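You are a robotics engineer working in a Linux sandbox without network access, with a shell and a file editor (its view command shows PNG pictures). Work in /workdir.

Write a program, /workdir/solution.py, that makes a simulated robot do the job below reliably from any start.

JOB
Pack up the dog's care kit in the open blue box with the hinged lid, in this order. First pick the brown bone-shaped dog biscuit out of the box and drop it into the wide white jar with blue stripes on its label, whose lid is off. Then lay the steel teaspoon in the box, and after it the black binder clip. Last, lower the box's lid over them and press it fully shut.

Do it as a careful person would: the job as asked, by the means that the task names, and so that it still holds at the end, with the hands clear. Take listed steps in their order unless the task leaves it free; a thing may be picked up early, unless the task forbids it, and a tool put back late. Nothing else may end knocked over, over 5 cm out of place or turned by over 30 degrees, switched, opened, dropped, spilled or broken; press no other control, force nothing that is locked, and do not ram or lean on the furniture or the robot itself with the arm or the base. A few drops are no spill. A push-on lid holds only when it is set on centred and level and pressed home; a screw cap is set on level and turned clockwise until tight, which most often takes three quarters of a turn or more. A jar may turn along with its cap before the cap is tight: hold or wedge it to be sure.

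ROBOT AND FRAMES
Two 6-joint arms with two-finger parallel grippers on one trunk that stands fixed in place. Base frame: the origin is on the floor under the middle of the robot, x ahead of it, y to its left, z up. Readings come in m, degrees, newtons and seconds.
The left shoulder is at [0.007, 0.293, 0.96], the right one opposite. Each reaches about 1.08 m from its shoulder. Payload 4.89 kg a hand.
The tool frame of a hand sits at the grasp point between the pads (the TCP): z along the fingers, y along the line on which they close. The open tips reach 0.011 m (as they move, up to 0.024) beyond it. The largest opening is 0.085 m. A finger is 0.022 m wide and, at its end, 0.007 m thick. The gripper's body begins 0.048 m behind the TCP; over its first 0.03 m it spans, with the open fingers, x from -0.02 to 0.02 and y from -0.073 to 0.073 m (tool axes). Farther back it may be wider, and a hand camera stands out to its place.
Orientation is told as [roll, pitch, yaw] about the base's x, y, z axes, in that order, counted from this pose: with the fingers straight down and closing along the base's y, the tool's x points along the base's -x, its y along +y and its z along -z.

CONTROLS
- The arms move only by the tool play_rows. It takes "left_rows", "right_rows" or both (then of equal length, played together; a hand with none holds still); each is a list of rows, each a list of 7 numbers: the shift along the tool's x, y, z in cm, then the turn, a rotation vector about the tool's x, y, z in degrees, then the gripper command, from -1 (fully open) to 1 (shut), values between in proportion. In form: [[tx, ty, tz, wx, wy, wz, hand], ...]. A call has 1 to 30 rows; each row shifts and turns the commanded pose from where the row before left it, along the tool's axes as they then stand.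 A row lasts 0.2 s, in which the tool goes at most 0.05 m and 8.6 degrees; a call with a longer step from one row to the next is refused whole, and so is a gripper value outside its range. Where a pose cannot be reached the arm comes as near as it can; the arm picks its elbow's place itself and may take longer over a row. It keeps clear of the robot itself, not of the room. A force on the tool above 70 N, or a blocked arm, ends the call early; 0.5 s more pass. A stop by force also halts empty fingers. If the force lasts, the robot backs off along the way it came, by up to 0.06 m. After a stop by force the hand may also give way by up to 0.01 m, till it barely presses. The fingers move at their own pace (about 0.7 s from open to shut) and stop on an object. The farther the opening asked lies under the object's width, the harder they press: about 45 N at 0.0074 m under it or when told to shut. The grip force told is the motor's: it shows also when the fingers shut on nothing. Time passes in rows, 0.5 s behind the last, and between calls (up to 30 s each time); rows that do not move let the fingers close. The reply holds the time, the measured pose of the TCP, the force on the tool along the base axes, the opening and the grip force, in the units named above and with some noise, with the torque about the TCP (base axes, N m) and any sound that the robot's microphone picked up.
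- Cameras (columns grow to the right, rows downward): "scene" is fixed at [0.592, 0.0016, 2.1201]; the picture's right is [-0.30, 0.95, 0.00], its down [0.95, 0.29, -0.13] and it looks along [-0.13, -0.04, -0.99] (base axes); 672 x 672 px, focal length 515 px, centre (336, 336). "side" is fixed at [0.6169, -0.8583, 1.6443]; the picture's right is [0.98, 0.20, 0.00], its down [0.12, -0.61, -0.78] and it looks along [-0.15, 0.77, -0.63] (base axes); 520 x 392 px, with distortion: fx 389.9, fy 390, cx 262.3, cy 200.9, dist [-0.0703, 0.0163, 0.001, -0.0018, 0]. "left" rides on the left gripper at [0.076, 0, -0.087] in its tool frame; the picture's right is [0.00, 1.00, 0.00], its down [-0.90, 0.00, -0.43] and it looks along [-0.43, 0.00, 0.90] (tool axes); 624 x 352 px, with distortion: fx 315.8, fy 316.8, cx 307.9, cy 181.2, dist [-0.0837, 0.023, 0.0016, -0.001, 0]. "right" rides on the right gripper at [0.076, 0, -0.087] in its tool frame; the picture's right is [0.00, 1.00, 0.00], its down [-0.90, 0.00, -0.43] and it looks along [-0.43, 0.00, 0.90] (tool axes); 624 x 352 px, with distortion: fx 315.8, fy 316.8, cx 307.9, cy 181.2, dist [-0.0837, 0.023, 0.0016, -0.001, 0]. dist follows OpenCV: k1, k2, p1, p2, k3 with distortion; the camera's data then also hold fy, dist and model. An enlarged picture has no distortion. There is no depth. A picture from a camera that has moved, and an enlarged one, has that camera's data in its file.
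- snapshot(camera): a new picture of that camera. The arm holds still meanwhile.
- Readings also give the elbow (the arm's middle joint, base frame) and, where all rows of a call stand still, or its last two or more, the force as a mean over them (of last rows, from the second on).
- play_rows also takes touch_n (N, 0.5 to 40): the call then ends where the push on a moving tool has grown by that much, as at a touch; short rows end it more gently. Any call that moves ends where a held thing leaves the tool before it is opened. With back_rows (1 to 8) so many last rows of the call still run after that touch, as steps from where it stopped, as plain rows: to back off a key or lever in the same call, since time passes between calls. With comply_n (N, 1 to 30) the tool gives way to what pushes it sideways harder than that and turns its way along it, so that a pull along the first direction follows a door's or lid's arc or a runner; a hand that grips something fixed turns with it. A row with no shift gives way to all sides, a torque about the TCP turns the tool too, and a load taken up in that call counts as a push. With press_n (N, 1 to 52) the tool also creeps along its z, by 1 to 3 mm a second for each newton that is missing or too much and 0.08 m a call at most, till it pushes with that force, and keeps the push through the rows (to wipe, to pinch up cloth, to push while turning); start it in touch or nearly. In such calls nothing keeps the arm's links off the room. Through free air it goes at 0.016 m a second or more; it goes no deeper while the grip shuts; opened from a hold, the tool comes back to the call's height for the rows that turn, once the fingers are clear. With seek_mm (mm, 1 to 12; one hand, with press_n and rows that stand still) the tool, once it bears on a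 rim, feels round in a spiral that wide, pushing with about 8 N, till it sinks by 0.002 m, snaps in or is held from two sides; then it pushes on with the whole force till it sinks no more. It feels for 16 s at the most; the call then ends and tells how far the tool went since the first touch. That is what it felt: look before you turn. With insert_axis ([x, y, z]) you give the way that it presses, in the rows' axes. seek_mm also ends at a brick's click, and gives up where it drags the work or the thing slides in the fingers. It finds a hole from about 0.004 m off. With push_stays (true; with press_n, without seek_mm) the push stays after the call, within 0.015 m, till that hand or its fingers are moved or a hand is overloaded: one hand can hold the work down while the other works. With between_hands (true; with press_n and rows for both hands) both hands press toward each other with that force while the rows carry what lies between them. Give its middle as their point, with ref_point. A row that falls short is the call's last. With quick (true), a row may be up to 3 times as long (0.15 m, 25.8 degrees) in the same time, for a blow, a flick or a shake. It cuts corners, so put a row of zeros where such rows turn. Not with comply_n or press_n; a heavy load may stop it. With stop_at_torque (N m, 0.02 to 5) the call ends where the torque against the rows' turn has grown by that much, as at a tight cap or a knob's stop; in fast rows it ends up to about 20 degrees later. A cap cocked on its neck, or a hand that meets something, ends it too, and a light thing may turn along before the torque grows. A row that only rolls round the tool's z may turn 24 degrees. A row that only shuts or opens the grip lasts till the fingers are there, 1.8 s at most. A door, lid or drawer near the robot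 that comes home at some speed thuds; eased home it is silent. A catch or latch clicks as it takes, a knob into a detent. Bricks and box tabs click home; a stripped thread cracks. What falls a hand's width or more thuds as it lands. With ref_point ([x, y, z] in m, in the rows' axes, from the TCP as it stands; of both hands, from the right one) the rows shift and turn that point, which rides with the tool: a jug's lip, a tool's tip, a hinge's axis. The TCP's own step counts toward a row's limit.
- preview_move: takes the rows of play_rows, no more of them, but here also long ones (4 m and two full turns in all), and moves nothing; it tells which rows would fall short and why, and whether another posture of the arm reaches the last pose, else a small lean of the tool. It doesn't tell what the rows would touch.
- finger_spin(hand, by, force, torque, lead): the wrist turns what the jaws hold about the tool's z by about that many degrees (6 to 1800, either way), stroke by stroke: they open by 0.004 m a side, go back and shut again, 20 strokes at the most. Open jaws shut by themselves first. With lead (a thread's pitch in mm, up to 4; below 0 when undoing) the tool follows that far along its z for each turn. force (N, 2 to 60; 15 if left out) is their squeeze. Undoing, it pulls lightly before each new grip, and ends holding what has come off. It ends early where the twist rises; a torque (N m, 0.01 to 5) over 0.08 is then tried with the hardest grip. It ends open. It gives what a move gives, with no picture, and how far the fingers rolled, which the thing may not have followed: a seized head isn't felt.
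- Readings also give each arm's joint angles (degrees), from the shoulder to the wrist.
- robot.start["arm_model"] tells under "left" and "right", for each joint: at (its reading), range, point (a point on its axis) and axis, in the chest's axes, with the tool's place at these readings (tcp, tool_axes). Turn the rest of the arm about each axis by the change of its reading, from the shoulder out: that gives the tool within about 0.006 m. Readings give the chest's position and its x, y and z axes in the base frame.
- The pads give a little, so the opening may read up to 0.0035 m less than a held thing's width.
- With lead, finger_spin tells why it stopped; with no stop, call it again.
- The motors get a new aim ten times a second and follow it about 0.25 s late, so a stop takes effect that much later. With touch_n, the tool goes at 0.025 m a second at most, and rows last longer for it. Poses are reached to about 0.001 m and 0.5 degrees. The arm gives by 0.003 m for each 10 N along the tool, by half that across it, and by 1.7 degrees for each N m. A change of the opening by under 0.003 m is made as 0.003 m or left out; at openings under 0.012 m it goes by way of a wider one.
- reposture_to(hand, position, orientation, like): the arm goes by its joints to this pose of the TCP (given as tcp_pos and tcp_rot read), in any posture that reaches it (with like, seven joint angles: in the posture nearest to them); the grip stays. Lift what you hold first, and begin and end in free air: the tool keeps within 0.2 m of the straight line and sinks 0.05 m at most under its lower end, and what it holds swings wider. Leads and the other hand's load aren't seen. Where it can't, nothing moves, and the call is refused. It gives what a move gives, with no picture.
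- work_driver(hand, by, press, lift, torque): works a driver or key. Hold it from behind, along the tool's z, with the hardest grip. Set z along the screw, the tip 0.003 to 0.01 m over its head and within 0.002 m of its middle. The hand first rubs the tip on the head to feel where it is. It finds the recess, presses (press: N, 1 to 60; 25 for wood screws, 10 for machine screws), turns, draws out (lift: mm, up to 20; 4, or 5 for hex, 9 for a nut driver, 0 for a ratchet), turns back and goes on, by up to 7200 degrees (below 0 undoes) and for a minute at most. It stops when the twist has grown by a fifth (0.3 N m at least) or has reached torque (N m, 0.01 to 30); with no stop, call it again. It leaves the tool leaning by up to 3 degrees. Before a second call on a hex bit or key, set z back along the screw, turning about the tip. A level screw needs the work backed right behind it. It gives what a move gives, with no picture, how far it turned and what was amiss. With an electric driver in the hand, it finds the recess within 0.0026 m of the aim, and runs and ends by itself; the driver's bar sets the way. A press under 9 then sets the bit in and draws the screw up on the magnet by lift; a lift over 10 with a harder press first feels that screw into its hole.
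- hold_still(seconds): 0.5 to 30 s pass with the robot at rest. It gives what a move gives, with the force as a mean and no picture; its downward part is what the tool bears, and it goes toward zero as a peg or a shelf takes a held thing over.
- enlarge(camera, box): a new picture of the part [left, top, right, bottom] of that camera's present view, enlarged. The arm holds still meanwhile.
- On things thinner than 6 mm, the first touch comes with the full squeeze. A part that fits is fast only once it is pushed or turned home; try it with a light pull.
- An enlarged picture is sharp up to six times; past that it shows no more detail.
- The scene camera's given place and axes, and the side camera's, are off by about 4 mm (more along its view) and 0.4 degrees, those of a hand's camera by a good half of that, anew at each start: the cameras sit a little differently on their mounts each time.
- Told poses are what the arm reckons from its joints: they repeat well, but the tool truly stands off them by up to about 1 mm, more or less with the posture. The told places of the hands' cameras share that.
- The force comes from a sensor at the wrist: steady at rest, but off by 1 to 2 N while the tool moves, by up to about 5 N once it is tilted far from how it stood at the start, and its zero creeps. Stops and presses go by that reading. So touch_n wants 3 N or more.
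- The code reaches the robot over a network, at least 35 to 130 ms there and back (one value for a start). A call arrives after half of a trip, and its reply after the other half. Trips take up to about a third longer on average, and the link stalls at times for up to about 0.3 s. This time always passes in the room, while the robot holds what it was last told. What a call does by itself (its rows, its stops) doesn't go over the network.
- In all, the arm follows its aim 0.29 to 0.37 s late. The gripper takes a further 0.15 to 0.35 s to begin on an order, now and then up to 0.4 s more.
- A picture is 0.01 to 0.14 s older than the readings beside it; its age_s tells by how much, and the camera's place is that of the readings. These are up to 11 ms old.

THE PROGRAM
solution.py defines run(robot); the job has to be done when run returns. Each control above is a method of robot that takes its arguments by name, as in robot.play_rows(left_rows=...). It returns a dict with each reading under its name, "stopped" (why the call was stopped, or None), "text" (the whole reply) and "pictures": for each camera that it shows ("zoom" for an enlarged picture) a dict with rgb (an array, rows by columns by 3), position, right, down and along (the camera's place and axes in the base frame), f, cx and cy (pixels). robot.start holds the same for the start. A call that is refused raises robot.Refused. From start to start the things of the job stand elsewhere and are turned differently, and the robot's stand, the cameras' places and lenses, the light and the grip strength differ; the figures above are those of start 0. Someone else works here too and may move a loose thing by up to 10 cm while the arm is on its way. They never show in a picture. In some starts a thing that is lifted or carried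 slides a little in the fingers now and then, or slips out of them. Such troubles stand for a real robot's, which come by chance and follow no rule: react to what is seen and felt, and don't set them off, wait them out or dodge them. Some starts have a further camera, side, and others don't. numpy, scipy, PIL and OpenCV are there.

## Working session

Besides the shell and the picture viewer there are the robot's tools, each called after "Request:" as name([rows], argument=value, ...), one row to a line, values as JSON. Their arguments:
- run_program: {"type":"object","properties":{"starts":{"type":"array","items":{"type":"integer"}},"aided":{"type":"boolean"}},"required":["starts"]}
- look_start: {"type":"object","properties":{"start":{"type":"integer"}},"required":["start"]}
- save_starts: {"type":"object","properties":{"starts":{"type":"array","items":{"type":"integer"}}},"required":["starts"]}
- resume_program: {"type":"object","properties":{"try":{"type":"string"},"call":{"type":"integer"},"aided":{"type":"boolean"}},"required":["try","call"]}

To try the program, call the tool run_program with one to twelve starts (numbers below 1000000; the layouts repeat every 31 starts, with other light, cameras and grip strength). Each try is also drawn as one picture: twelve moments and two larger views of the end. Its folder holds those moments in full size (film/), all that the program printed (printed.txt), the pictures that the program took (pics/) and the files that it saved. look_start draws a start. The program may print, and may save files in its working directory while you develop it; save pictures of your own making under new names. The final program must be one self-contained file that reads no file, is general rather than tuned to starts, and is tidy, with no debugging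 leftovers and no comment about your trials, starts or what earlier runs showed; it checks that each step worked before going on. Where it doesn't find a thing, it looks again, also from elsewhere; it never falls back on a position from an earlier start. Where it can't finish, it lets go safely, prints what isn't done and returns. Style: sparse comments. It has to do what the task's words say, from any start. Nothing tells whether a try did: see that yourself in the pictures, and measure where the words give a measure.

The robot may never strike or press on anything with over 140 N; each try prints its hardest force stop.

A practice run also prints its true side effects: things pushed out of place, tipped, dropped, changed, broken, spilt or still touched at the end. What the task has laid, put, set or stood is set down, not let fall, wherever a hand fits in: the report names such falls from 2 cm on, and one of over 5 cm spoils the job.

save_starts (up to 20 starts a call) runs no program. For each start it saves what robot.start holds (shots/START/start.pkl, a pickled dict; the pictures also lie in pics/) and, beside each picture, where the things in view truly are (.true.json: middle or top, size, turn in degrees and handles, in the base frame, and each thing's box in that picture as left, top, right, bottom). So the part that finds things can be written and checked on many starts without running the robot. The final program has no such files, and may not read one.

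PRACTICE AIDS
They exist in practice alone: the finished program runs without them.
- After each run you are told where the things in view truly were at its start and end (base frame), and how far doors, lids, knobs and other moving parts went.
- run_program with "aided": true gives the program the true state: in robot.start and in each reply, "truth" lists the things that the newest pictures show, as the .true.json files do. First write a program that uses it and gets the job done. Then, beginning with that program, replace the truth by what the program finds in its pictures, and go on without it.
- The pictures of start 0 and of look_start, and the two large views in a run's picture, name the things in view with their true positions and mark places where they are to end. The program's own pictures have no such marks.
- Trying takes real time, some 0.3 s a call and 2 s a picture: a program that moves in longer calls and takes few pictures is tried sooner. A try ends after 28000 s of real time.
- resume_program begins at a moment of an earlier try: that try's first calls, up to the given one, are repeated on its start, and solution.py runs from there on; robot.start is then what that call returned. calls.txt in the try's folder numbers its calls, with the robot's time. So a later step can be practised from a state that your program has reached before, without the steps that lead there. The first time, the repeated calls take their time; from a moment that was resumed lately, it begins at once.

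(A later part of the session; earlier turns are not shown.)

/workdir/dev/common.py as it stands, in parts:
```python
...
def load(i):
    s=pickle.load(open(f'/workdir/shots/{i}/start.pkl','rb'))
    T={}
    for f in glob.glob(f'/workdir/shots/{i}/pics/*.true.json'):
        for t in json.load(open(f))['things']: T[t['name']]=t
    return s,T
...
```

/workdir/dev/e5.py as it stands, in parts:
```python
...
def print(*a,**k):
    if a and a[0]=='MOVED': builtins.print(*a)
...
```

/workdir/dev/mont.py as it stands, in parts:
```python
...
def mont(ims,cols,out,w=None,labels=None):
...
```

Request:
run_program(starts=[32,33,35,36,37,40,42,45], aided=true)

```text
start 32: the program ran to its end; ended at 32 s after 26 calls; force stops 0; side effects: none; picture: runs/008_start32/film.png
truly, at the start (base frame, m): dog biscuit middle [0.57, -0.09, 0.925], turned 0.0 degrees; chew jar middle [0.481, -0.339, 0.966], turned -118.0 degrees; teaspoon middle [0.652, 0.11, 0.922], turned -81.0 degrees; lunch box top [0.57, -0.09, 0.919], turned -90.0 degrees; bag clip middle [0.586, 0.261, 0.923], turned 81.0 degrees; lunch box lid middle [0.682, -0.09, 1.025], turned to 105.0 degrees (shut 0.0, open 105.0); lunch box middle [0.57, -0.09, 0.936], turned -90.0 degrees
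truly, at the end (base frame, m): dog biscuit middle [0.57, -0.09, 0.925], turned 0.0 degrees; chew jar middle [0.481, -0.339, 0.966], turned -118.0 degrees; teaspoon middle [0.652, 0.11, 0.922], turned -81.0 degrees; lunch box top [0.57, -0.09, 0.919], turned -90.0 degrees; bag clip middle [0.586, 0.261, 0.923], turned 81.0 degrees; lunch box lid middle [0.682, -0.09, 1.025], turned to 105.0 degrees (shut 0.0, open 105.0); supplement bottle middle [0.74, 0.25, 0.957], turned -20.0 degrees; supplement bottle middle [0.725, 0.39, 0.965], turned -10.0 degrees; lid middle [0.7, 0.51, 1.014], turned 60.0 degrees; eye wash bottle middle [0.865, 0.308, 0.977], turned -40.0 degrees; pill vial middle [0.7, 0.51, 0.966], turned 60.0 degrees; eye wash bottle middle [0.865, 0.432, 0.985], turned -40.0 degrees; treat pouch middle [0.585, 0.58, 1.005], turned -40.0 degrees; lunch box middle [0.57, -0.09, 0.936], turned -90.0 degrees; eye wash bottle middle [0.983, 0.27, 0.981], turned -40.0 degrees; turntable tray middle [0.95, 0.37, 0.935], turned to 0.0 degrees (shut 0.0, open 360.0)
truly, parts that move: lunch box lid turns from 0 (shut) to 105 (open) degrees: 105 at the start, 105 to 105 on the way, 105 at the end; pill drawer slides from 0 (shut) to 410 (open) mm: 0 at the start, 0 to 0 on the way, 0 at the end; turntable tray turns from 0 (shut) to 360 (open) degrees: 0 at the start, 0 to 0 on the way, 0 at the end
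MOVED clip0 eye wash bottle [0.865, 0.432, 0.985] -40.0 [0.983, 0.27, 0.981] -40.0

start 33: the program ran to its end; ended at 29 s after 26 calls; force stops 0; side effects: none; picture: runs/008_start33/film.png
truly, at the start (base frame, m): dog biscuit middle [0.62, -0.04, 0.925], turned 0.0 degrees; chew jar middle [0.627, -0.244, 0.966], turned -101.0 degrees; teaspoon middle [0.682, 0.179, 0.922], turned 168.0 degrees; lunch box top [0.62, -0.04, 0.919], turned -90.0 degrees; bag clip middle [0.509, 0.371, 0.923], turned 128.0 degrees; lunch box lid middle [0.732, -0.04, 1.025], turned to 105.0 degrees (shut 0.0, open 105.0); lunch box middle [0.62, -0.04, 0.936], turned -90.0 degrees
truly, at the end (base frame, m): dog biscuit middle [0.62, -0.04, 0.925], turned 0.0 degrees; chew jar middle [0.627, -0.244, 0.966], turned -101.0 degrees; teaspoon middle [0.682, 0.179, 0.922], turned 168.0 degrees; lunch box top [0.62, -0.04, 0.919], turned -90.0 degrees; bag clip middle [0.509, 0.371, 0.923], turned 128.0 degrees; lunch box lid middle [0.732, -0.04, 1.025], turned to 105.0 degrees (shut 0.0, open 105.0); lid middle [0.75, 0.56, 1.014], turned 60.0 degrees; treat pouch middle [0.635, 0.63, 1.005], turned -40.0 degrees; supplement bottle middle [0.775, 0.44, 0.965], turned -10.0 degrees; supplement bottle middle [0.79, 0.3, 0.957], turned -20.0 degrees; pill vial middle [0.75, 0.56, 0.966], turned 60.0 degrees; eye wash bottle middle [0.915, 0.358, 0.977], turned -40.0 degrees; eye wash bottle middle [0.915, 0.482, 0.985], turned -40.0 degrees
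truly, parts that move: lunch box lid turns from 0 (shut) to 105 (open) degrees: 105 at the start, 105 to 105 on the way, 105 at the end; pill drawer slides from 0 (shut) to 410 (open) mm: 0 at the start, 0 to 0 on the way, 0 at the end

start 35: the program ran to its end; ended at 30 s after 26 calls; force stops 0; side effects: none; picture: runs/008_start35/film.png
truly, at the start (base frame, m): dog biscuit middle [0.62, -0.04, 0.925], turned 0.0 degrees; chew jar middle [0.677, -0.393, 0.966], turned -85.0 degrees; teaspoon middle [0.552, 0.219, 0.922], turned 56.0 degrees; lunch box top [0.62, -0.04, 0.919], turned -90.0 degrees; bag clip middle [0.685, 0.415, 0.923], turned -60.0 degrees; lunch box lid middle [0.732, -0.04, 1.025], turned to 105.0 degrees (shut 0.0, open 105.0)
truly, at the end (base frame, m): dog biscuit middle [0.62, -0.04, 0.925], turned 0.0 degrees; chew jar middle [0.677, -0.393, 0.966], turned -85.0 degrees; teaspoon middle [0.552, 0.219, 0.922], turned 56.0 degrees; lunch box top [0.62, -0.04, 0.919], turned -90.0 degrees; bag clip middle [0.685, 0.415, 0.923], turned -60.0 degrees; lunch box lid middle [0.732, -0.04, 1.025], turned to 105.0 degrees (shut 0.0, open 105.0); lid middle [0.75, 0.56, 1.014], turned 60.0 degrees; supplement bottle middle [0.775, 0.44, 0.965], turned -10.0 degrees; supplement bottle middle [0.79, 0.3, 0.957], turned -20.0 degrees; pill vial middle [0.75, 0.56, 0.966], turned 60.0 degrees; treat pouch middle [0.635, 0.63, 1.005], turned -40.0 degrees; eye wash bottle middle [0.915, 0.358, 0.977], turned -40.0 degrees; eye wash bottle middle [0.915, 0.482, 0.985], turned -40.0 degrees; turntable tray middle [1.0, 0.42, 0.935], turned to 0.0 degrees (shut 0.0, open 360.0); eye wash bottle middle [1.033,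 0.32, 0.981], turned -40.0 degrees; eye wash bottle middle [1.032, 0.52, 0.981], turned -40.0 degrees
truly, parts that move: lunch box lid turns from 0 (shut) to 105 (open) degrees: 105 at the start, 105 to 105 on the way, 105 at the end; pill drawer slides from 0 (shut) to 410 (open) mm: 0 at the start, 0 to 0 on the way, 0 at the end; turntable tray turns from 0 (shut) to 360 (open) degrees: 0 at the start, 0 to 0 on the way, 0 at the end
MOVED spoon1 eye wash bottle [0.915, 0.358, 0.977] -40.0 [0.915, 0.482, 0.985] -40.0
MOVED clip0 eye wash bottle [0.915, 0.482, 0.985] -40.0 [1.032, 0.52, 0.981] -40.0

start 36: the program ran to its end; ended at 32 s after 26 calls; force stops 0; side effects: none; picture: runs/008_start36/film.png
truly, at the start (base frame, m): dog biscuit middle [0.57, 0.01, 0.925], turned 0.0 degrees; chew jar middle [0.623, -0.319, 0.966], turned -115.0 degrees; teaspoon middle [0.652, 0.191, 0.922], turned -38.0 degrees; lunch box top [0.57, 0.01, 0.919], turned -90.0 degrees; bag clip middle [0.599, 0.324, 0.923], turned 56.0 degrees; lunch box lid middle [0.682, 0.01, 1.025], turned to 105.0 degrees (shut 0.0, open 105.0); lunch box middle [0.57, 0.01, 0.936], turned -90.0 degrees
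truly, at the end (base frame, m): dog biscuit middle [0.57, 0.01, 0.925], turned 0.0 degrees; chew jar middle [0.623, -0.319, 0.966], turned -115.0 degrees; teaspoon middle [0.652, 0.191, 0.922], turned -38.0 degrees; lunch box top [0.57, 0.01, 0.919], turned -90.0 degrees; bag clip middle [0.599, 0.324, 0.923], turned 56.0 degrees; lunch box lid middle [0.682, 0.01, 1.025], turned to 105.0 degrees (shut 0.0, open 105.0); supplement bottle middle [0.74, 0.35, 0.957], turned -20.0 degrees; supplement bottle middle [0.725, 0.49, 0.965], turned -10.0 degrees; eye wash bottle middle [0.865, 0.408, 0.977], turned -40.0 degrees; eye wash bottle middle [0.865, 0.532, 0.985], turned -40.0 degrees; lunch box middle [0.57, 0.01, 0.936], turned -90.0 degrees; eye wash bottle middle [0.983, 0.37, 0.981], turned -40.0 degrees; turntable tray middle [0.95, 0.47, 0.935], turned to 0.0 degrees (shut 0.0, open 360.0)
truly, parts that move: lunch box lid turns from 0 (shut) to 105 (open) degrees: 105 at the start, 105 to 105 on the way, 105 at the end; pill drawer slides from 0 (shut) to 410 (open) mm: 0 at the start, 0 to 0 on the way, 0 at the end; turntable tray turns from 0 (shut) to 360 (open) degrees: 0 at the start, 0 to 0 on the way, 0 at the end
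MOVED clip0 eye wash bottle [0.865, 0.532, 0.985] -40.0 [0.983, 0.37, 0.981] -40.0
MOVED clip1 eye wash bottle [0.983, 0.37, 0.981] -40.0 [0.982, 0.57, 0.981] -40.0

start 37: the program ran to its end; ended at 32 s after 26 calls; force stops 0; side effects: none; picture: runs/008_start37/film.png
truly, at the start (base frame, m): dog biscuit middle [0.62, -0.04, 0.925], turned 0.0 degrees; chew jar middle [0.717, -0.256, 0.966], turned -96.0 degrees; teaspoon middle [0.525, 0.218, 0.922], turned -16.0 degrees; lunch box top [0.62, -0.04, 0.919], turned -90.0 degrees; bag clip middle [0.788, 0.167, 0.923], turned -42.0 degrees; lunch box lid middle [0.732, -0.04, 1.025], turned to 105.0 degrees (shut 0.0, open 105.0)
truly, at the end (base frame, m): dog biscuit middle [0.62, -0.04, 0.925], turned 0.0 degrees; chew jar middle [0.717, -0.256, 0.966], turned -96.0 degrees; teaspoon middle [0.525, 0.218, 0.922], turned -16.0 degrees; lunch box top [0.62, -0.04, 0.919], turned -90.0 degrees; bag clip middle [0.788, 0.167, 0.923], turned -42.0 degrees; lunch box lid middle [0.732, -0.04, 1.025], turned to 105.0 degrees (shut 0.0, open 105.0); supplement bottle middle [0.79, 0.3, 0.957], turned -20.0 degrees; lunch box middle [0.62, -0.04, 0.936], turned -90.0 degrees; eye wash bottle middle [0.915, 0.358, 0.977], turned -40.0 degrees; supplement bottle middle [0.775, 0.44, 0.965], turned -10.0 degrees; gauze box middle [0.922, -0.08, 0.989], turned -6.0 degrees; flea tabs box middle [0.911, -0.144, 0.986], turned -7.0 degrees; eye wash bottle middle [1.033, 0.32, 0.981], turned -40.0 degrees; ear wipes jar middle [1.019, -0.073, 0.994], turned -11.0 degrees; eye wash bottle middle [0.915, 0.482, 0.985], turned -40.0 degrees; medicine basket middle [1.003, -0.1, 0.97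], turned -8.0 degrees
truly, parts that move: lunch box lid turns from 0 (shut) to 105 (open) degrees: 105 at the start, 105 to 105 on the way, 105 at the end; pill drawer slides from 0 (shut) to 410 (open) mm: 0 at the start, 0 to 0 on the way, 0 at the end
MOVED clip0 eye wash bottle [0.915, 0.358, 0.977] -40.0 [0.915, 0.482, 0.985] -40.0
MOVED clip1 eye wash bottle [0.915, 0.482, 0.985] -40.0 [1.033, 0.32, 0.981] -40.0

start 40: the program ran to its end; ended at 29 s after 26 calls; force stops 0; side effects: none; picture: runs/008_start40/film.png
truly, at the start (base frame, m): dog biscuit middle [0.57, -0.09, 0.925], turned 0.0 degrees; chew jar middle [0.622, -0.437, 0.966], turned -142.0 degrees; teaspoon middle [0.46, 0.107, 0.922], turned 47.0 degrees; lunch box top [0.57, -0.09, 0.919], turned -90.0 degrees; bag clip middle [0.535, 0.257, 0.923], turned -66.0 degrees; lunch box lid middle [0.682, -0.09, 1.025], turned to 105.0 degrees (shut 0.0, open 105.0); lunch box middle [0.57, -0.09, 0.936], turned -90.0 degrees
truly, at the end (base frame, m): dog biscuit middle [0.57, -0.09, 0.925], turned 0.0 degrees; chew jar middle [0.622, -0.437, 0.966], turned -142.0 degrees; teaspoon middle [0.46, 0.107, 0.922], turned 47.0 degrees; lunch box top [0.57, -0.09, 0.919], turned -90.0 degrees; bag clip middle [0.535, 0.257, 0.923], turned -66.0 degrees; lunch box lid middle [0.682, -0.09, 1.025], turned to 105.0 degrees (shut 0.0, open 105.0); supplement bottle middle [0.74, 0.25, 0.957], turned -20.0 degrees; supplement bottle middle [0.725, 0.39, 0.965], turned -10.0 degrees; treat pouch middle [0.585, 0.58, 1.005], turned -40.0 degrees; eye wash bottle middle [0.865, 0.308, 0.977], turned -40.0 degrees; lunch box middle [0.57, -0.09, 0.936], turned -90.0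 degrees; eye wash bottle middle [0.865, 0.432, 0.985], turned -40.0 degrees
truly, parts that move: lunch box lid turns from 0 (shut) to 105 (open) degrees: 105 at the start, 105 to 105 on the way, 105 at the end; pill drawer slides from 0 (shut) to 410 (open) mm: 0 at the start, 0 to 0 on the way, 0 at the end

start 42: the program ran to its end; ended at 33 s after 26 calls; force stops 0; side effects: none; picture: runs/008_start42/film.png
truly, at the start (base frame, m): dog biscuit middle [0.62, 0.01, 0.925], turned 0.0 degrees; chew jar middle [0.601, -0.219, 0.966], turned -116.0 degrees; teaspoon middle [0.507, 0.052, 0.922], turned -78.0 degrees; lunch box top [0.62, 0.01, 0.919], turned -90.0 degrees; bag clip middle [0.553, 0.286, 0.923], turned -47.0 degrees; lunch box lid middle [0.732, 0.01, 1.025], turned to 105.0 degrees (shut 0.0, open 105.0)
truly, at the end (base frame, m): dog biscuit middle [0.62, 0.01, 0.925], turned 0.0 degrees; chew jar middle [0.601, -0.219, 0.966], turned -116.0 degrees; teaspoon middle [0.507, 0.052, 0.922], turned -78.0 degrees; lunch box top [0.62, 0.01, 0.919], turned -90.0 degrees; bag clip middle [0.553, 0.286, 0.923], turned -47.0 degrees; lunch box lid middle [0.732, 0.01, 1.025], turned to 105.0 degrees (shut 0.0, open 105.0); supplement bottle middle [0.79, 0.35, 0.957], turned -20.0 degrees; lunch box middle [0.62, 0.01, 0.936], turned -90.0 degrees; supplement bottle middle [0.775, 0.49, 0.965], turned -10.0 degrees; eye wash bottle middle [0.915, 0.408, 0.977], turned -40.0 degrees
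truly, parts that move: lunch box lid turns from 0 (shut) to 105 (open) degrees: 105 at the start, 105 to 105 on the way, 105 at the end; pill drawer slides from 0 (shut) to 410 (open) mm: 0 at the start, 0 to 0 on the way, 0 at the end

start 45: the program ran to its end; ended at 32 s after 26 calls; force stops 0; side effects: none; picture: runs/008_start45/film.png
truly, at the start (base frame, m): dog biscuit middle [0.62, -0.04, 0.925], turned 0.0 degrees; chew jar middle [0.594, -0.468, 0.966], turned -81.0 degrees; teaspoon middle [0.53, 0.252, 0.922], turned 169.0 degrees; lunch box top [0.62, -0.04, 0.919], turned -90.0 degrees; bag clip middle [0.552, 0.403, 0.923], turned 50.0 degrees; lunch box lid middle [0.732, -0.04, 1.025], turned to 105.0 degrees (shut 0.0, open 105.0)
truly, at the end (base frame, m): dog biscuit middle [0.62, -0.04, 0.925], turned 0.0 degrees; chew jar middle [0.594, -0.468, 0.966], turned -81.0 degrees; teaspoon middle [0.53, 0.252, 0.922], turned 169.0 degrees; lunch box top [0.62, -0.04, 0.919], turned -90.0 degrees; bag clip middle [0.552, 0.403, 0.923], turned 50.0 degrees; lunch box lid middle [0.732, -0.04, 1.025], turned to 105.0 degrees (shut 0.0, open 105.0); lid middle [0.75, 0.56, 1.014], turned 60.0 degrees; supplement bottle middle [0.775, 0.44, 0.965], turned -10.0 degrees; treat pouch middle [0.635, 0.63, 1.005], turned -40.0 degrees; pill vial middle [0.75, 0.56, 0.966], turned 60.0 degrees; supplement bottle middle [0.79, 0.3, 0.957], turned -20.0 degrees; eye wash bottle middle [0.915, 0.358, 0.977], turned -40.0 degrees; eye wash bottle middle [0.915, 0.482, 0.985], turned -40.0 degrees
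truly, parts that move: lunch box lid turns from 0 (shut) to 105 (open) degrees: 105 at the start, 105 to 105 on the way, 105 at the end; pill drawer slides from 0 (shut) to 410 (open) mm: 0 at the start, 0 to 0 on the way, 0 at the end; turntable tray turns from 0 (shut) to 360 (open) degrees: 0 at the start, 0 to 0 on the way, 0 at the end
MOVED clip0 eye wash bottle [0.915, 0.358, 0.977] -40.0 [0.915, 0.482, 0.985] -40.0
```

```bash
cd /workdir; ls; ls runs | tail -30; ls runs/008_start32; cat dev/lib0.py; cat dev/e4.py
```

```text
dev
pics
runs
shots
solution.py
start0
003_start0
004_start0
004_start1
004_start2
004_start3
005_start0
005_start2
005_start3
005_start31
006_start0
007_start0
008_start32
008_start33
008_start35
008_start36
008_start37
008_start40
008_start42
008_start45
calls.txt
data.pkl
film
film.png
pics
printed.txt
solution.py
import numpy as np, cv2
from scipy.spatial.transform import Rotation as Rot
R0=np.diag([-1.,1.,-1.])
def rot(yaw=0,pitch=0,roll=0): return Rot.from_euler('xyz',[roll,pitch,yaw],degrees=True).as_matrix()@R0
class A:
    def __init__(s,robot,side):
        s.r=robot;s.side=side;s.last=robot.start;s.g=-1
    def pose(s):
        a=s.last[s.side+'_tcp_rot']
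        return np.array(s.last[s.side+'_tcp_pos']),rot(a[2],a[1],a[0])
    def rows(s,ways,step=0.04,turn=8,g=None):
        p,R=s.pose();rows=[]
        if g is not None: s.g=g
        for q,Q in ways:
            q=np.array(q,float);Q=R if Q is None else Q
            w=Rot.from_matrix(R.T@Q).as_rotvec()
            n=max(1,int(np.ceil(max(np.linalg.norm(q-p)/step,np.degrees(np.linalg.norm(w))/turn))))
            d=(q-p)/n
            for k in range(n):
                rows.append([*map(float,R.T@d*100),*map(float,np.degrees(w/n)),s.g])
                R=R@Rot.from_rotvec(w/n).as_matrix()
            p=q
        return rows
    def play(s,rows,**kw):
        for i in range(0,len(rows),30):
            s.last=s.r.play_rows(**{s.side+'_rows':rows[i:i+30]},**kw)
            if s.last['stopped']: break
        L=s.last;h=s.side
        print(h,L['time'],L[h+'_tcp_pos'],L[h+'_tcp_rot'],'F',L[h+'_contact_force'],'T',L[h+'_torque'],'op',L[h+'_opening'],L[h+'_grip_force'],L['stopped'],L.get('sound'),list(L.get('pictures',{})))
        return s.last
    def move(s,p,R=None,step=0.04,g=None,**kw): return s.play(s.rows([(p,R)],step,g=g),**kw)
    def grip(s,w):
        s.g=float(np.clip(1-2*w/0.085,-1,1));return s.play([[0,0,0,0,0,0,s.g]])
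def truth(r): return {t['name']:t for t in r['truth']}
def G(w): return float(np.clip(1-2*w/0.085,-1,1))
def tip(w): return 0.011+np.sqrt(0.0575**2-(w/2-0.0057)**2)-0.044
def wrap(a,m=180): return (a+m/2)%m-m/2
def extra(r): return [l for l in r['text'].split('\n') if not l.startswith(('left_','right_','chest','time','left joints','right joints'))]
def run(robot):
    T=truth(robot.start)
    R=A(robot,'right');L=A(robot,'left')
    def look(c):
        r=robot.snapshot(camera=c);T.update(truth(r));return T
    b=np.array(T['dog biscuit']['centre']);bx,by=b[:2]
    L.move([0.45,0.35,1.25],rot())
    R.move([0.45,-0.35,1.25],rot())
    look('scene');look('left');look('right')
    def hover(H,name,f,w):
        for k in range(4):
            p,yaw=f(T[name])
            H.move([*p,1.15],rot(yaw),g=G(w)) if k==0 else H.move([*H.pose()[0][:2],1.04])
            H.move([*p,1.04],rot(yaw),g=G(w));look(H.side)
            if np.linalg.norm(f(T[name])[0]-p)>0.003: print('MOVED high',name,p,T[name]);continue
            H.move([*p,0.975],rot(yaw));look(H.side)
            if np.linalg.norm(f(T[name])[0]-p)>0.003: print('MOVED low',name,p,T[name]);continue
            H.move([*p,0.958],rot(yaw),step=0.005,touch_n=3)
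            H.move([*p,0.93],rot(yaw),step=0.002,touch_n=3)
            q=H.pose()[0]
            H.move(q+[0,0,0.001+tip(0.012 if name=='teaspoon' else 0.028)-tip(w)]);look(H.side)
            if np.linalg.norm(f(T[name])[0]-p)>0.003: print('MOVED end',name,p,T[name]);continue
            return
    hover(R,'dog biscuit',lambda t:(np.array(t['centre'][:2]),wrap(t['yaw'])),0.038)
    R.grip(0.026)
    p=R.pose()[0]
    R.move([p[0],p[1],1.08],step=0.02);look('right')
    j=np.array(T['chew jar']['centre'])
    R.move([j[0],j[1],1.08],rot(),step=0.03);look('right')
    j=np.array(T['chew jar']['centre'])
    R.move([j[0],j[1],1.055],rot(),step=0.02);look('right')
    R.move([j[0],j[1],1.005],rot(),step=0.005,touch_n=3);look('right')
    print(extra(R.grip(0.033)))
    R.move([j[0],j[1],1.06],rot(),step=0.02)
    R.move([j[0]+0.05,j[1],1.10],rot(),g=-1);look('right');print(T['dog biscuit'])
    R.move([0.45,-0.35,1.2],rot())
    hover(L,'teaspoon',lambda t:(np.array(t['centre'][:2])*0.5+0.5*np.array(t['handles'][0][:2]),wrap(t['yaw'])),0.025)
    L.grip(0);look('left')
    p=L.pose()[0];z0=p[2];yaw=L.last['left_tcp_rot'][2]
    L.move([p[0],p[1],1.02],step=0.02);look('left');print(T['teaspoon'])
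    yaw=90*np.sign(yaw)
    L.move([p[0],p[1],1.15],step=0.03)
    L.move([bx+0.02,by,1.15],rot(yaw),step=0.03)
    L.move([bx+0.02,by,1.0],rot(yaw),step=0.03);look('left');print(T['teaspoon'])
    L.move([bx+0.02,by,z0+0.015],rot(yaw),step=0.005,touch_n=4)
    L.move([bx+0.02,by,z0-0.005],rot(yaw),step=0.002,touch_n=4)
    L.move(L.pose()[0]+[0,0,0.001])
    print(extra(L.grip(0.02)));look('left')
    L.move([bx+0.02,by,1.0],step=0.01)
    L.move([bx-0.02,by,1.15]);look('left');print(T['teaspoon'])
    hover(L,'bag clip',lambda t:(np.array(t['centre'][:2])+0.014*np.array([-np.sin(np.radians(t['yaw'])),np.cos(np.radians(t['yaw']))])*SIGN,wrap(t['yaw']+90)),0.046)
    L.grip(0.024);look('left')
    p=L.pose()[0];z0=p[2]
    L.move([p[0],p[1],1.02],step=0.02);look('left');print(T['bag clip'])
    L.move([p[0],p[1],1.15],step=0.03)
    L.move([bx-0.02,by,1.15],rot(0),step=0.03)
    L.move([bx-0.02,by,1.0],rot(0),step=0.03);look('left')
    L.move([bx-0.02,by,z0+0.015],step=0.005,touch_n=4)
    L.move([bx-0.02,by,z0-0.005],step=0.002,touch_n=4)
    L.move(L.pose()[0]+[0,0,0.001])
    print(extra(L.grip(0.042)))
    L.move([bx-0.02,by,1.0],step=0.01)
    L.move([bx-0.02,by,1.12],g=-1);look('left');print(T['bag clip'])
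    L.move([0.45,0.35,1.2],rot())
    P=np.array(T['lunch box lid']['pivot'])
    def fork(th,back=0):
        t=np.radians(th);u=np.array([-np.cos(t),0,np.sin(t)]);n=np.array([np.sin(t),0,np.cos(t)])
        ph=np.clip(90-th,0,50);f=np.radians(ph)
        d=np.array([np.sin(f),0,-np.cos(f)]);c=np.array([np.cos(f),0,np.sin(f)])
        w=0.05;depth=np.interp(th,[10,60],[0.013,0.03])
        p=P+0.147*u+c*(w/2-np.interp(th,[20,70],[0.001,0.007]))+d*(depth-tip(w)-back)
        return p,Rot.from_euler('y',-ph,degrees=True).as_matrix()@rot(90)
    R.move(*fork(105,0.06),g=G(0.05));look('right')
    R.move(*fork(105),step=0.005,touch_n=4);look('right')
    for th in [(105,80),(80,60),(60,40),(40,20),(20,7)]:
        R.play(R.rows([fork(t) for t in np.linspace(*th,11)[1:]]));r=robot.snapshot(camera='side');print(truth(r).get('lunch box lid'),extra(R.last))
        look('right')
    R.move(*fork(7,0.03),step=0.003);print(extra(R.last));look('right');print(T['lunch box lid'])
    R.move(*fork(7,0.12))
    R.move([bx-0.045,by,1.1],rot(),g=1);look('right')
    R.move([bx-0.045,by,1.04],rot())
    R.move([bx-0.045,by,1.0],rot(),step=0.003,touch_n=4);print(truth(R.last)['lunch box lid'])
    for f in [8,15,25,35,45]:
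        r=R.play([[0,0,0,0,0,0,1]]*6,press_n=f);print(f,extra(r),truth(r)['lunch box lid']['now'])
    R.move([bx-0.045,by,1.12],rot(),g=-1);look('right');print(T['lunch box lid'])
    R.move([0.45,-0.35,1.2],rot());look('scene')
SIGN=-1
```

```bash
cd /workdir; cat dev/common.py; cat dev/mont.py; cat dev/e5.py; ls dev
```

```text
import pickle,json,glob,numpy as np,cv2
def load(i):
    s=pickle.load(open(f'/workdir/shots/{i}/start.pkl','rb'))
    T={}
    for f in glob.glob(f'/workdir/shots/{i}/pics/*.true.json'):
        for t in json.load(open(f))['things']: T[t['name']]=t
    return s,T
def loadpic(f):
    p=json.load(open(f.replace('.png','.json')))
    p={k:(np.array(v) if isinstance(v,list) else v) for k,v in p.items()}
    p['rgb']=cv2.imread(f)[...,::-1].copy()
    return p
def project(p,P):
    d=np.asarray(P,float)-p['position']
    z=d@p['along'];x=d@p['right']/z;y=d@p['down']/z
    if 'dist' in p:
        k1,k2,p1,p2,k3=p['dist'];r=x*x+y*y;s=1+r*(k1+r*(k2+r*k3))
        x,y=x*s+2*p1*x*y+p2*(r+2*x*x),y*s+p1*(r+2*y*y)+2*p2*x*y
    return np.stack([p['cx']+p['f']*x,p['cy']+p.get('fy',p['f'])*y],-1)
def ortho(p,x0,x1,y0,y1,z,res):
    X,Y=np.meshgrid(np.arange(x1,x0,-res),np.arange(y1,y0,-res),indexing='ij')
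    uv=project(p,np.stack([X,Y,np.full_like(X,z)],-1)).astype(np.float32)-0.5
    return cv2.remap(p['rgb'],uv[...,0],uv[...,1],cv2.INTER_CUBIC)
def ray(p,u,v):
    K=np.array([[p['f'],0,p['cx']],[0,p.get('fy',p['f']),p['cy']],[0,0,1.]])
    x,y=cv2.undistortPoints(np.array([[[u,v]]],float),K,np.array(p.get('dist',[0,0,0,0,0]),float))[0,0]
    return p['along']+x*p['right']+y*p['down']
import sys,cv2,numpy as np
def mont(ims,cols,out,w=None,labels=None):
    if w: ims=[cv2.resize(i,(w,int(i.shape[0]*w/i.shape[1])),interpolation=cv2.INTER_AREA if w<i.shape[1] else cv2.INTER_CUBIC) for i in ims]
    H=max(i.shape[0] for i in ims);W=max(i.shape[1] for i in ims)
    rows=(len(ims)+cols-1)//cols
    M=np.zeros((rows*H,cols*W,3),np.uint8)
    for k,i in enumerate(ims):
        i=i.copy()
        if labels: cv2.putText(i,str(labels[k]),(4,16),0,0.55,(0,255,255),2)
        M[k//cols*H:k//cols*H+i.shape[0],k%cols*W:k%cols*W+i.shape[1]]=i
    cv2.imwrite(out,M)
if __name__=='__main__':
    out,cols,w=sys.argv[1],int(sys.argv[2]),int(sys.argv[3])
    fs=sys.argv[4:]
    mont([cv2.imread(f) for f in fs],cols,out,w or None,['/'.join(f.split('/')[1:]).replace('pics/','').replace('.png','')[-28:] for f in fs])
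import pickle,builtins
def print(*a,**k):
    if a and a[0]=='MOVED': builtins.print(*a)
def G(w): return float(np.clip(1-2*w/0.085,-1,1))
def wrap(a,m=180): return (a+m/2)%m-m/2
def run(robot):
    T=truth(robot.start);D=[]
    rng=np.random.default_rng(int(abs(robot.start['pictures']['scene']['position'][0])*1e4))
    R=A(robot,'right');L=A(robot,'left')
    def look(c,tag):
        r=robot.snapshot(camera=c);n=truth(r)
        for k in n:
            if k in T and 'centre' in n[k] and 'centre' in T[k] and k not in('supplement bottle','lid') and np.linalg.norm(np.subtract(n[k]['centre'],T[k]['centre']))>0.004: print('MOVED',tag,k,T[k]['centre'],T[k].get('yaw'),n[k]['centre'],n[k].get('yaw'))
        T.update(n);p=r['pictures'][c];p['rgb']=cv2.imencode('.png',p['rgb'])[1]
        H={'left':L,'right':R}.get(c)
        D.append(dict(tag=tag,cam=c,pic=p,truth=dict(T),pose=H and H.pose(),opening=H and H.last[c+'_opening']))
    b=np.array(T['dog biscuit']['centre']);bx,by=b[:2]
    L.move([0.42,0.40,1.27],rot(0,-15))
    R.move([0.42,-0.40,1.27],rot(0,-15))
    look('scene','park');look('left','park');look('right','park')
    def visit(H,name,f,w,zs,tag):
        p,yaw=f(T[name]);p=p+rng.normal(0,0.004,2);yaw+=rng.normal(0,3)
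        lean=np.clip((p[0]-bx-0.08)*250,0,25)
        Q=Rot.from_euler('y',-lean,degrees=True).as_matrix()@rot(yaw)
        for k,z in enumerate(zs):
            H.move(np.r_[p,0.94]-Q[:,2]*(z-0.94)/-Q[2,2],Q,g=G(w));look(H.side,tag+str(k))
        H.move(np.r_[p,0.94]-Q[:,2]*(1.16-0.94)/-Q[2,2],Q)
    visit(R,'dog biscuit',lambda t:(np.array(t['centre'][:2]),wrap(t['yaw'])),0.038,[1.16,0.98],'biscuit')
    visit(R,'chew jar',lambda t:(np.array(t['centre'][:2]),0),0.028,[1.16,1.065],'jar')
    R.move([0.42,-0.40,1.27],rot(0,-15))
    visit(L,'teaspoon',lambda t:(np.array(t['centre'][:2]),wrap(t['yaw'])),0.025,[1.16,0.985],'spoon')
    visit(L,'bag clip',lambda t:(np.array(t['centre'][:2])-0.014*np.array([-np.sin(np.radians(t['yaw'])),np.cos(np.radians(t['yaw']))]),wrap(t['yaw']+90)),0.046,[1.16,0.985],'clip')
    pickle.dump(D,open('data.pkl','wb'))
common.py
e1.py
e2.py
e3.py
e4.py
e5.py
lib0.py
mont.py
o1.py
tab.py
```

```bash
cd /workdir; cat > dev/data.py <<'E'
import pickle,cv2,numpy as np,glob
def loadd(s,run='008'):
    D=pickle.load(open(f'/workdir/runs/{run}_start{s}/data.pkl','rb'))
    for d in D:
        p=d['pic'];p['rgb']=cv2.imdecode(p['rgb'],1)
        for k,v in p.items():
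            if isinstance(v,(list,tuple)): p[k]=np.array(v)
    return D
S=[32,33,35,36,37,40,42,45]
E
python3 - <<'E'
import sys;sys.path.insert(0,'dev')
from data import *;from mont import mont
for s in S[:4]:
    D=loadd(s)
    print(s,[(d['tag'],d['cam']) for d in D], D[0]['pic'].keys())
for tag,out in [(('park',),'p'),(('biscuit0','biscuit1','jar0','jar1'),'b'),(('spoon0','spoon1','clip0','clip1'),'s')]:
    ims=[];lab=[]
    for s in S:
        for d in loadd(s):
            if d['tag'] in tag and d['cam']!='scene': ims.append(d['pic']['rgb'][...,::-1]);lab.append(f"{s} {d['tag']}")
    mont(ims,4,f'/tmp/m_{out}.png',480,lab)
E
```

```text
32 [('park', 'scene'), ('park', 'left'), ('park', 'right'), ('biscuit0', 'right'), ('biscuit1', 'right'), ('jar0', 'right'), ('jar1', 'right'), ('spoon0', 'left'), ('spoon1', 'left'), ('clip0', 'left'), ('clip1', 'left')] dict_keys(['position', 'right', 'down', 'along', 'f', 'cx', 'cy', 'age_s', 'rgb'])
33 [('park', 'scene'), ('park', 'left'), ('park', 'right'), ('biscuit0', 'right'), ('biscuit1', 'right'), ('jar0', 'right'), ('jar1', 'right'), ('spoon0', 'left'), ('spoon1', 'left'), ('clip0', 'left'), ('clip1', 'left')] dict_keys(['position', 'right', 'down', 'along', 'f', 'cx', 'cy', 'age_s', 'rgb'])
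35 [('park', 'scene'), ('park', 'left'), ('park', 'right'), ('biscuit0', 'right'), ('biscuit1', 'right'), ('jar0', 'right'), ('jar1', 'right'), ('spoon0', 'left'), ('spoon1', 'left'), ('clip0', 'left'), ('clip1', 'left')] dict_keys(['position', 'right', 'down', 'along', 'f', 'cx', 'cy', 'age_s', 'rgb'])
36 [('park', 'scene'), ('park', 'left'), ('park', 'right'), ('biscuit0', 'right'), ('biscuit1', 'right'), ('jar0', 'right'), ('jar1', 'right'), ('spoon0', 'left'), ('spoon1', 'left'), ('clip0', 'left'), ('clip1', 'left')] dict_keys(['position', 'right', 'down', 'along', 'f', 'cx', 'cy', 'age_s', 'rgb'])
```

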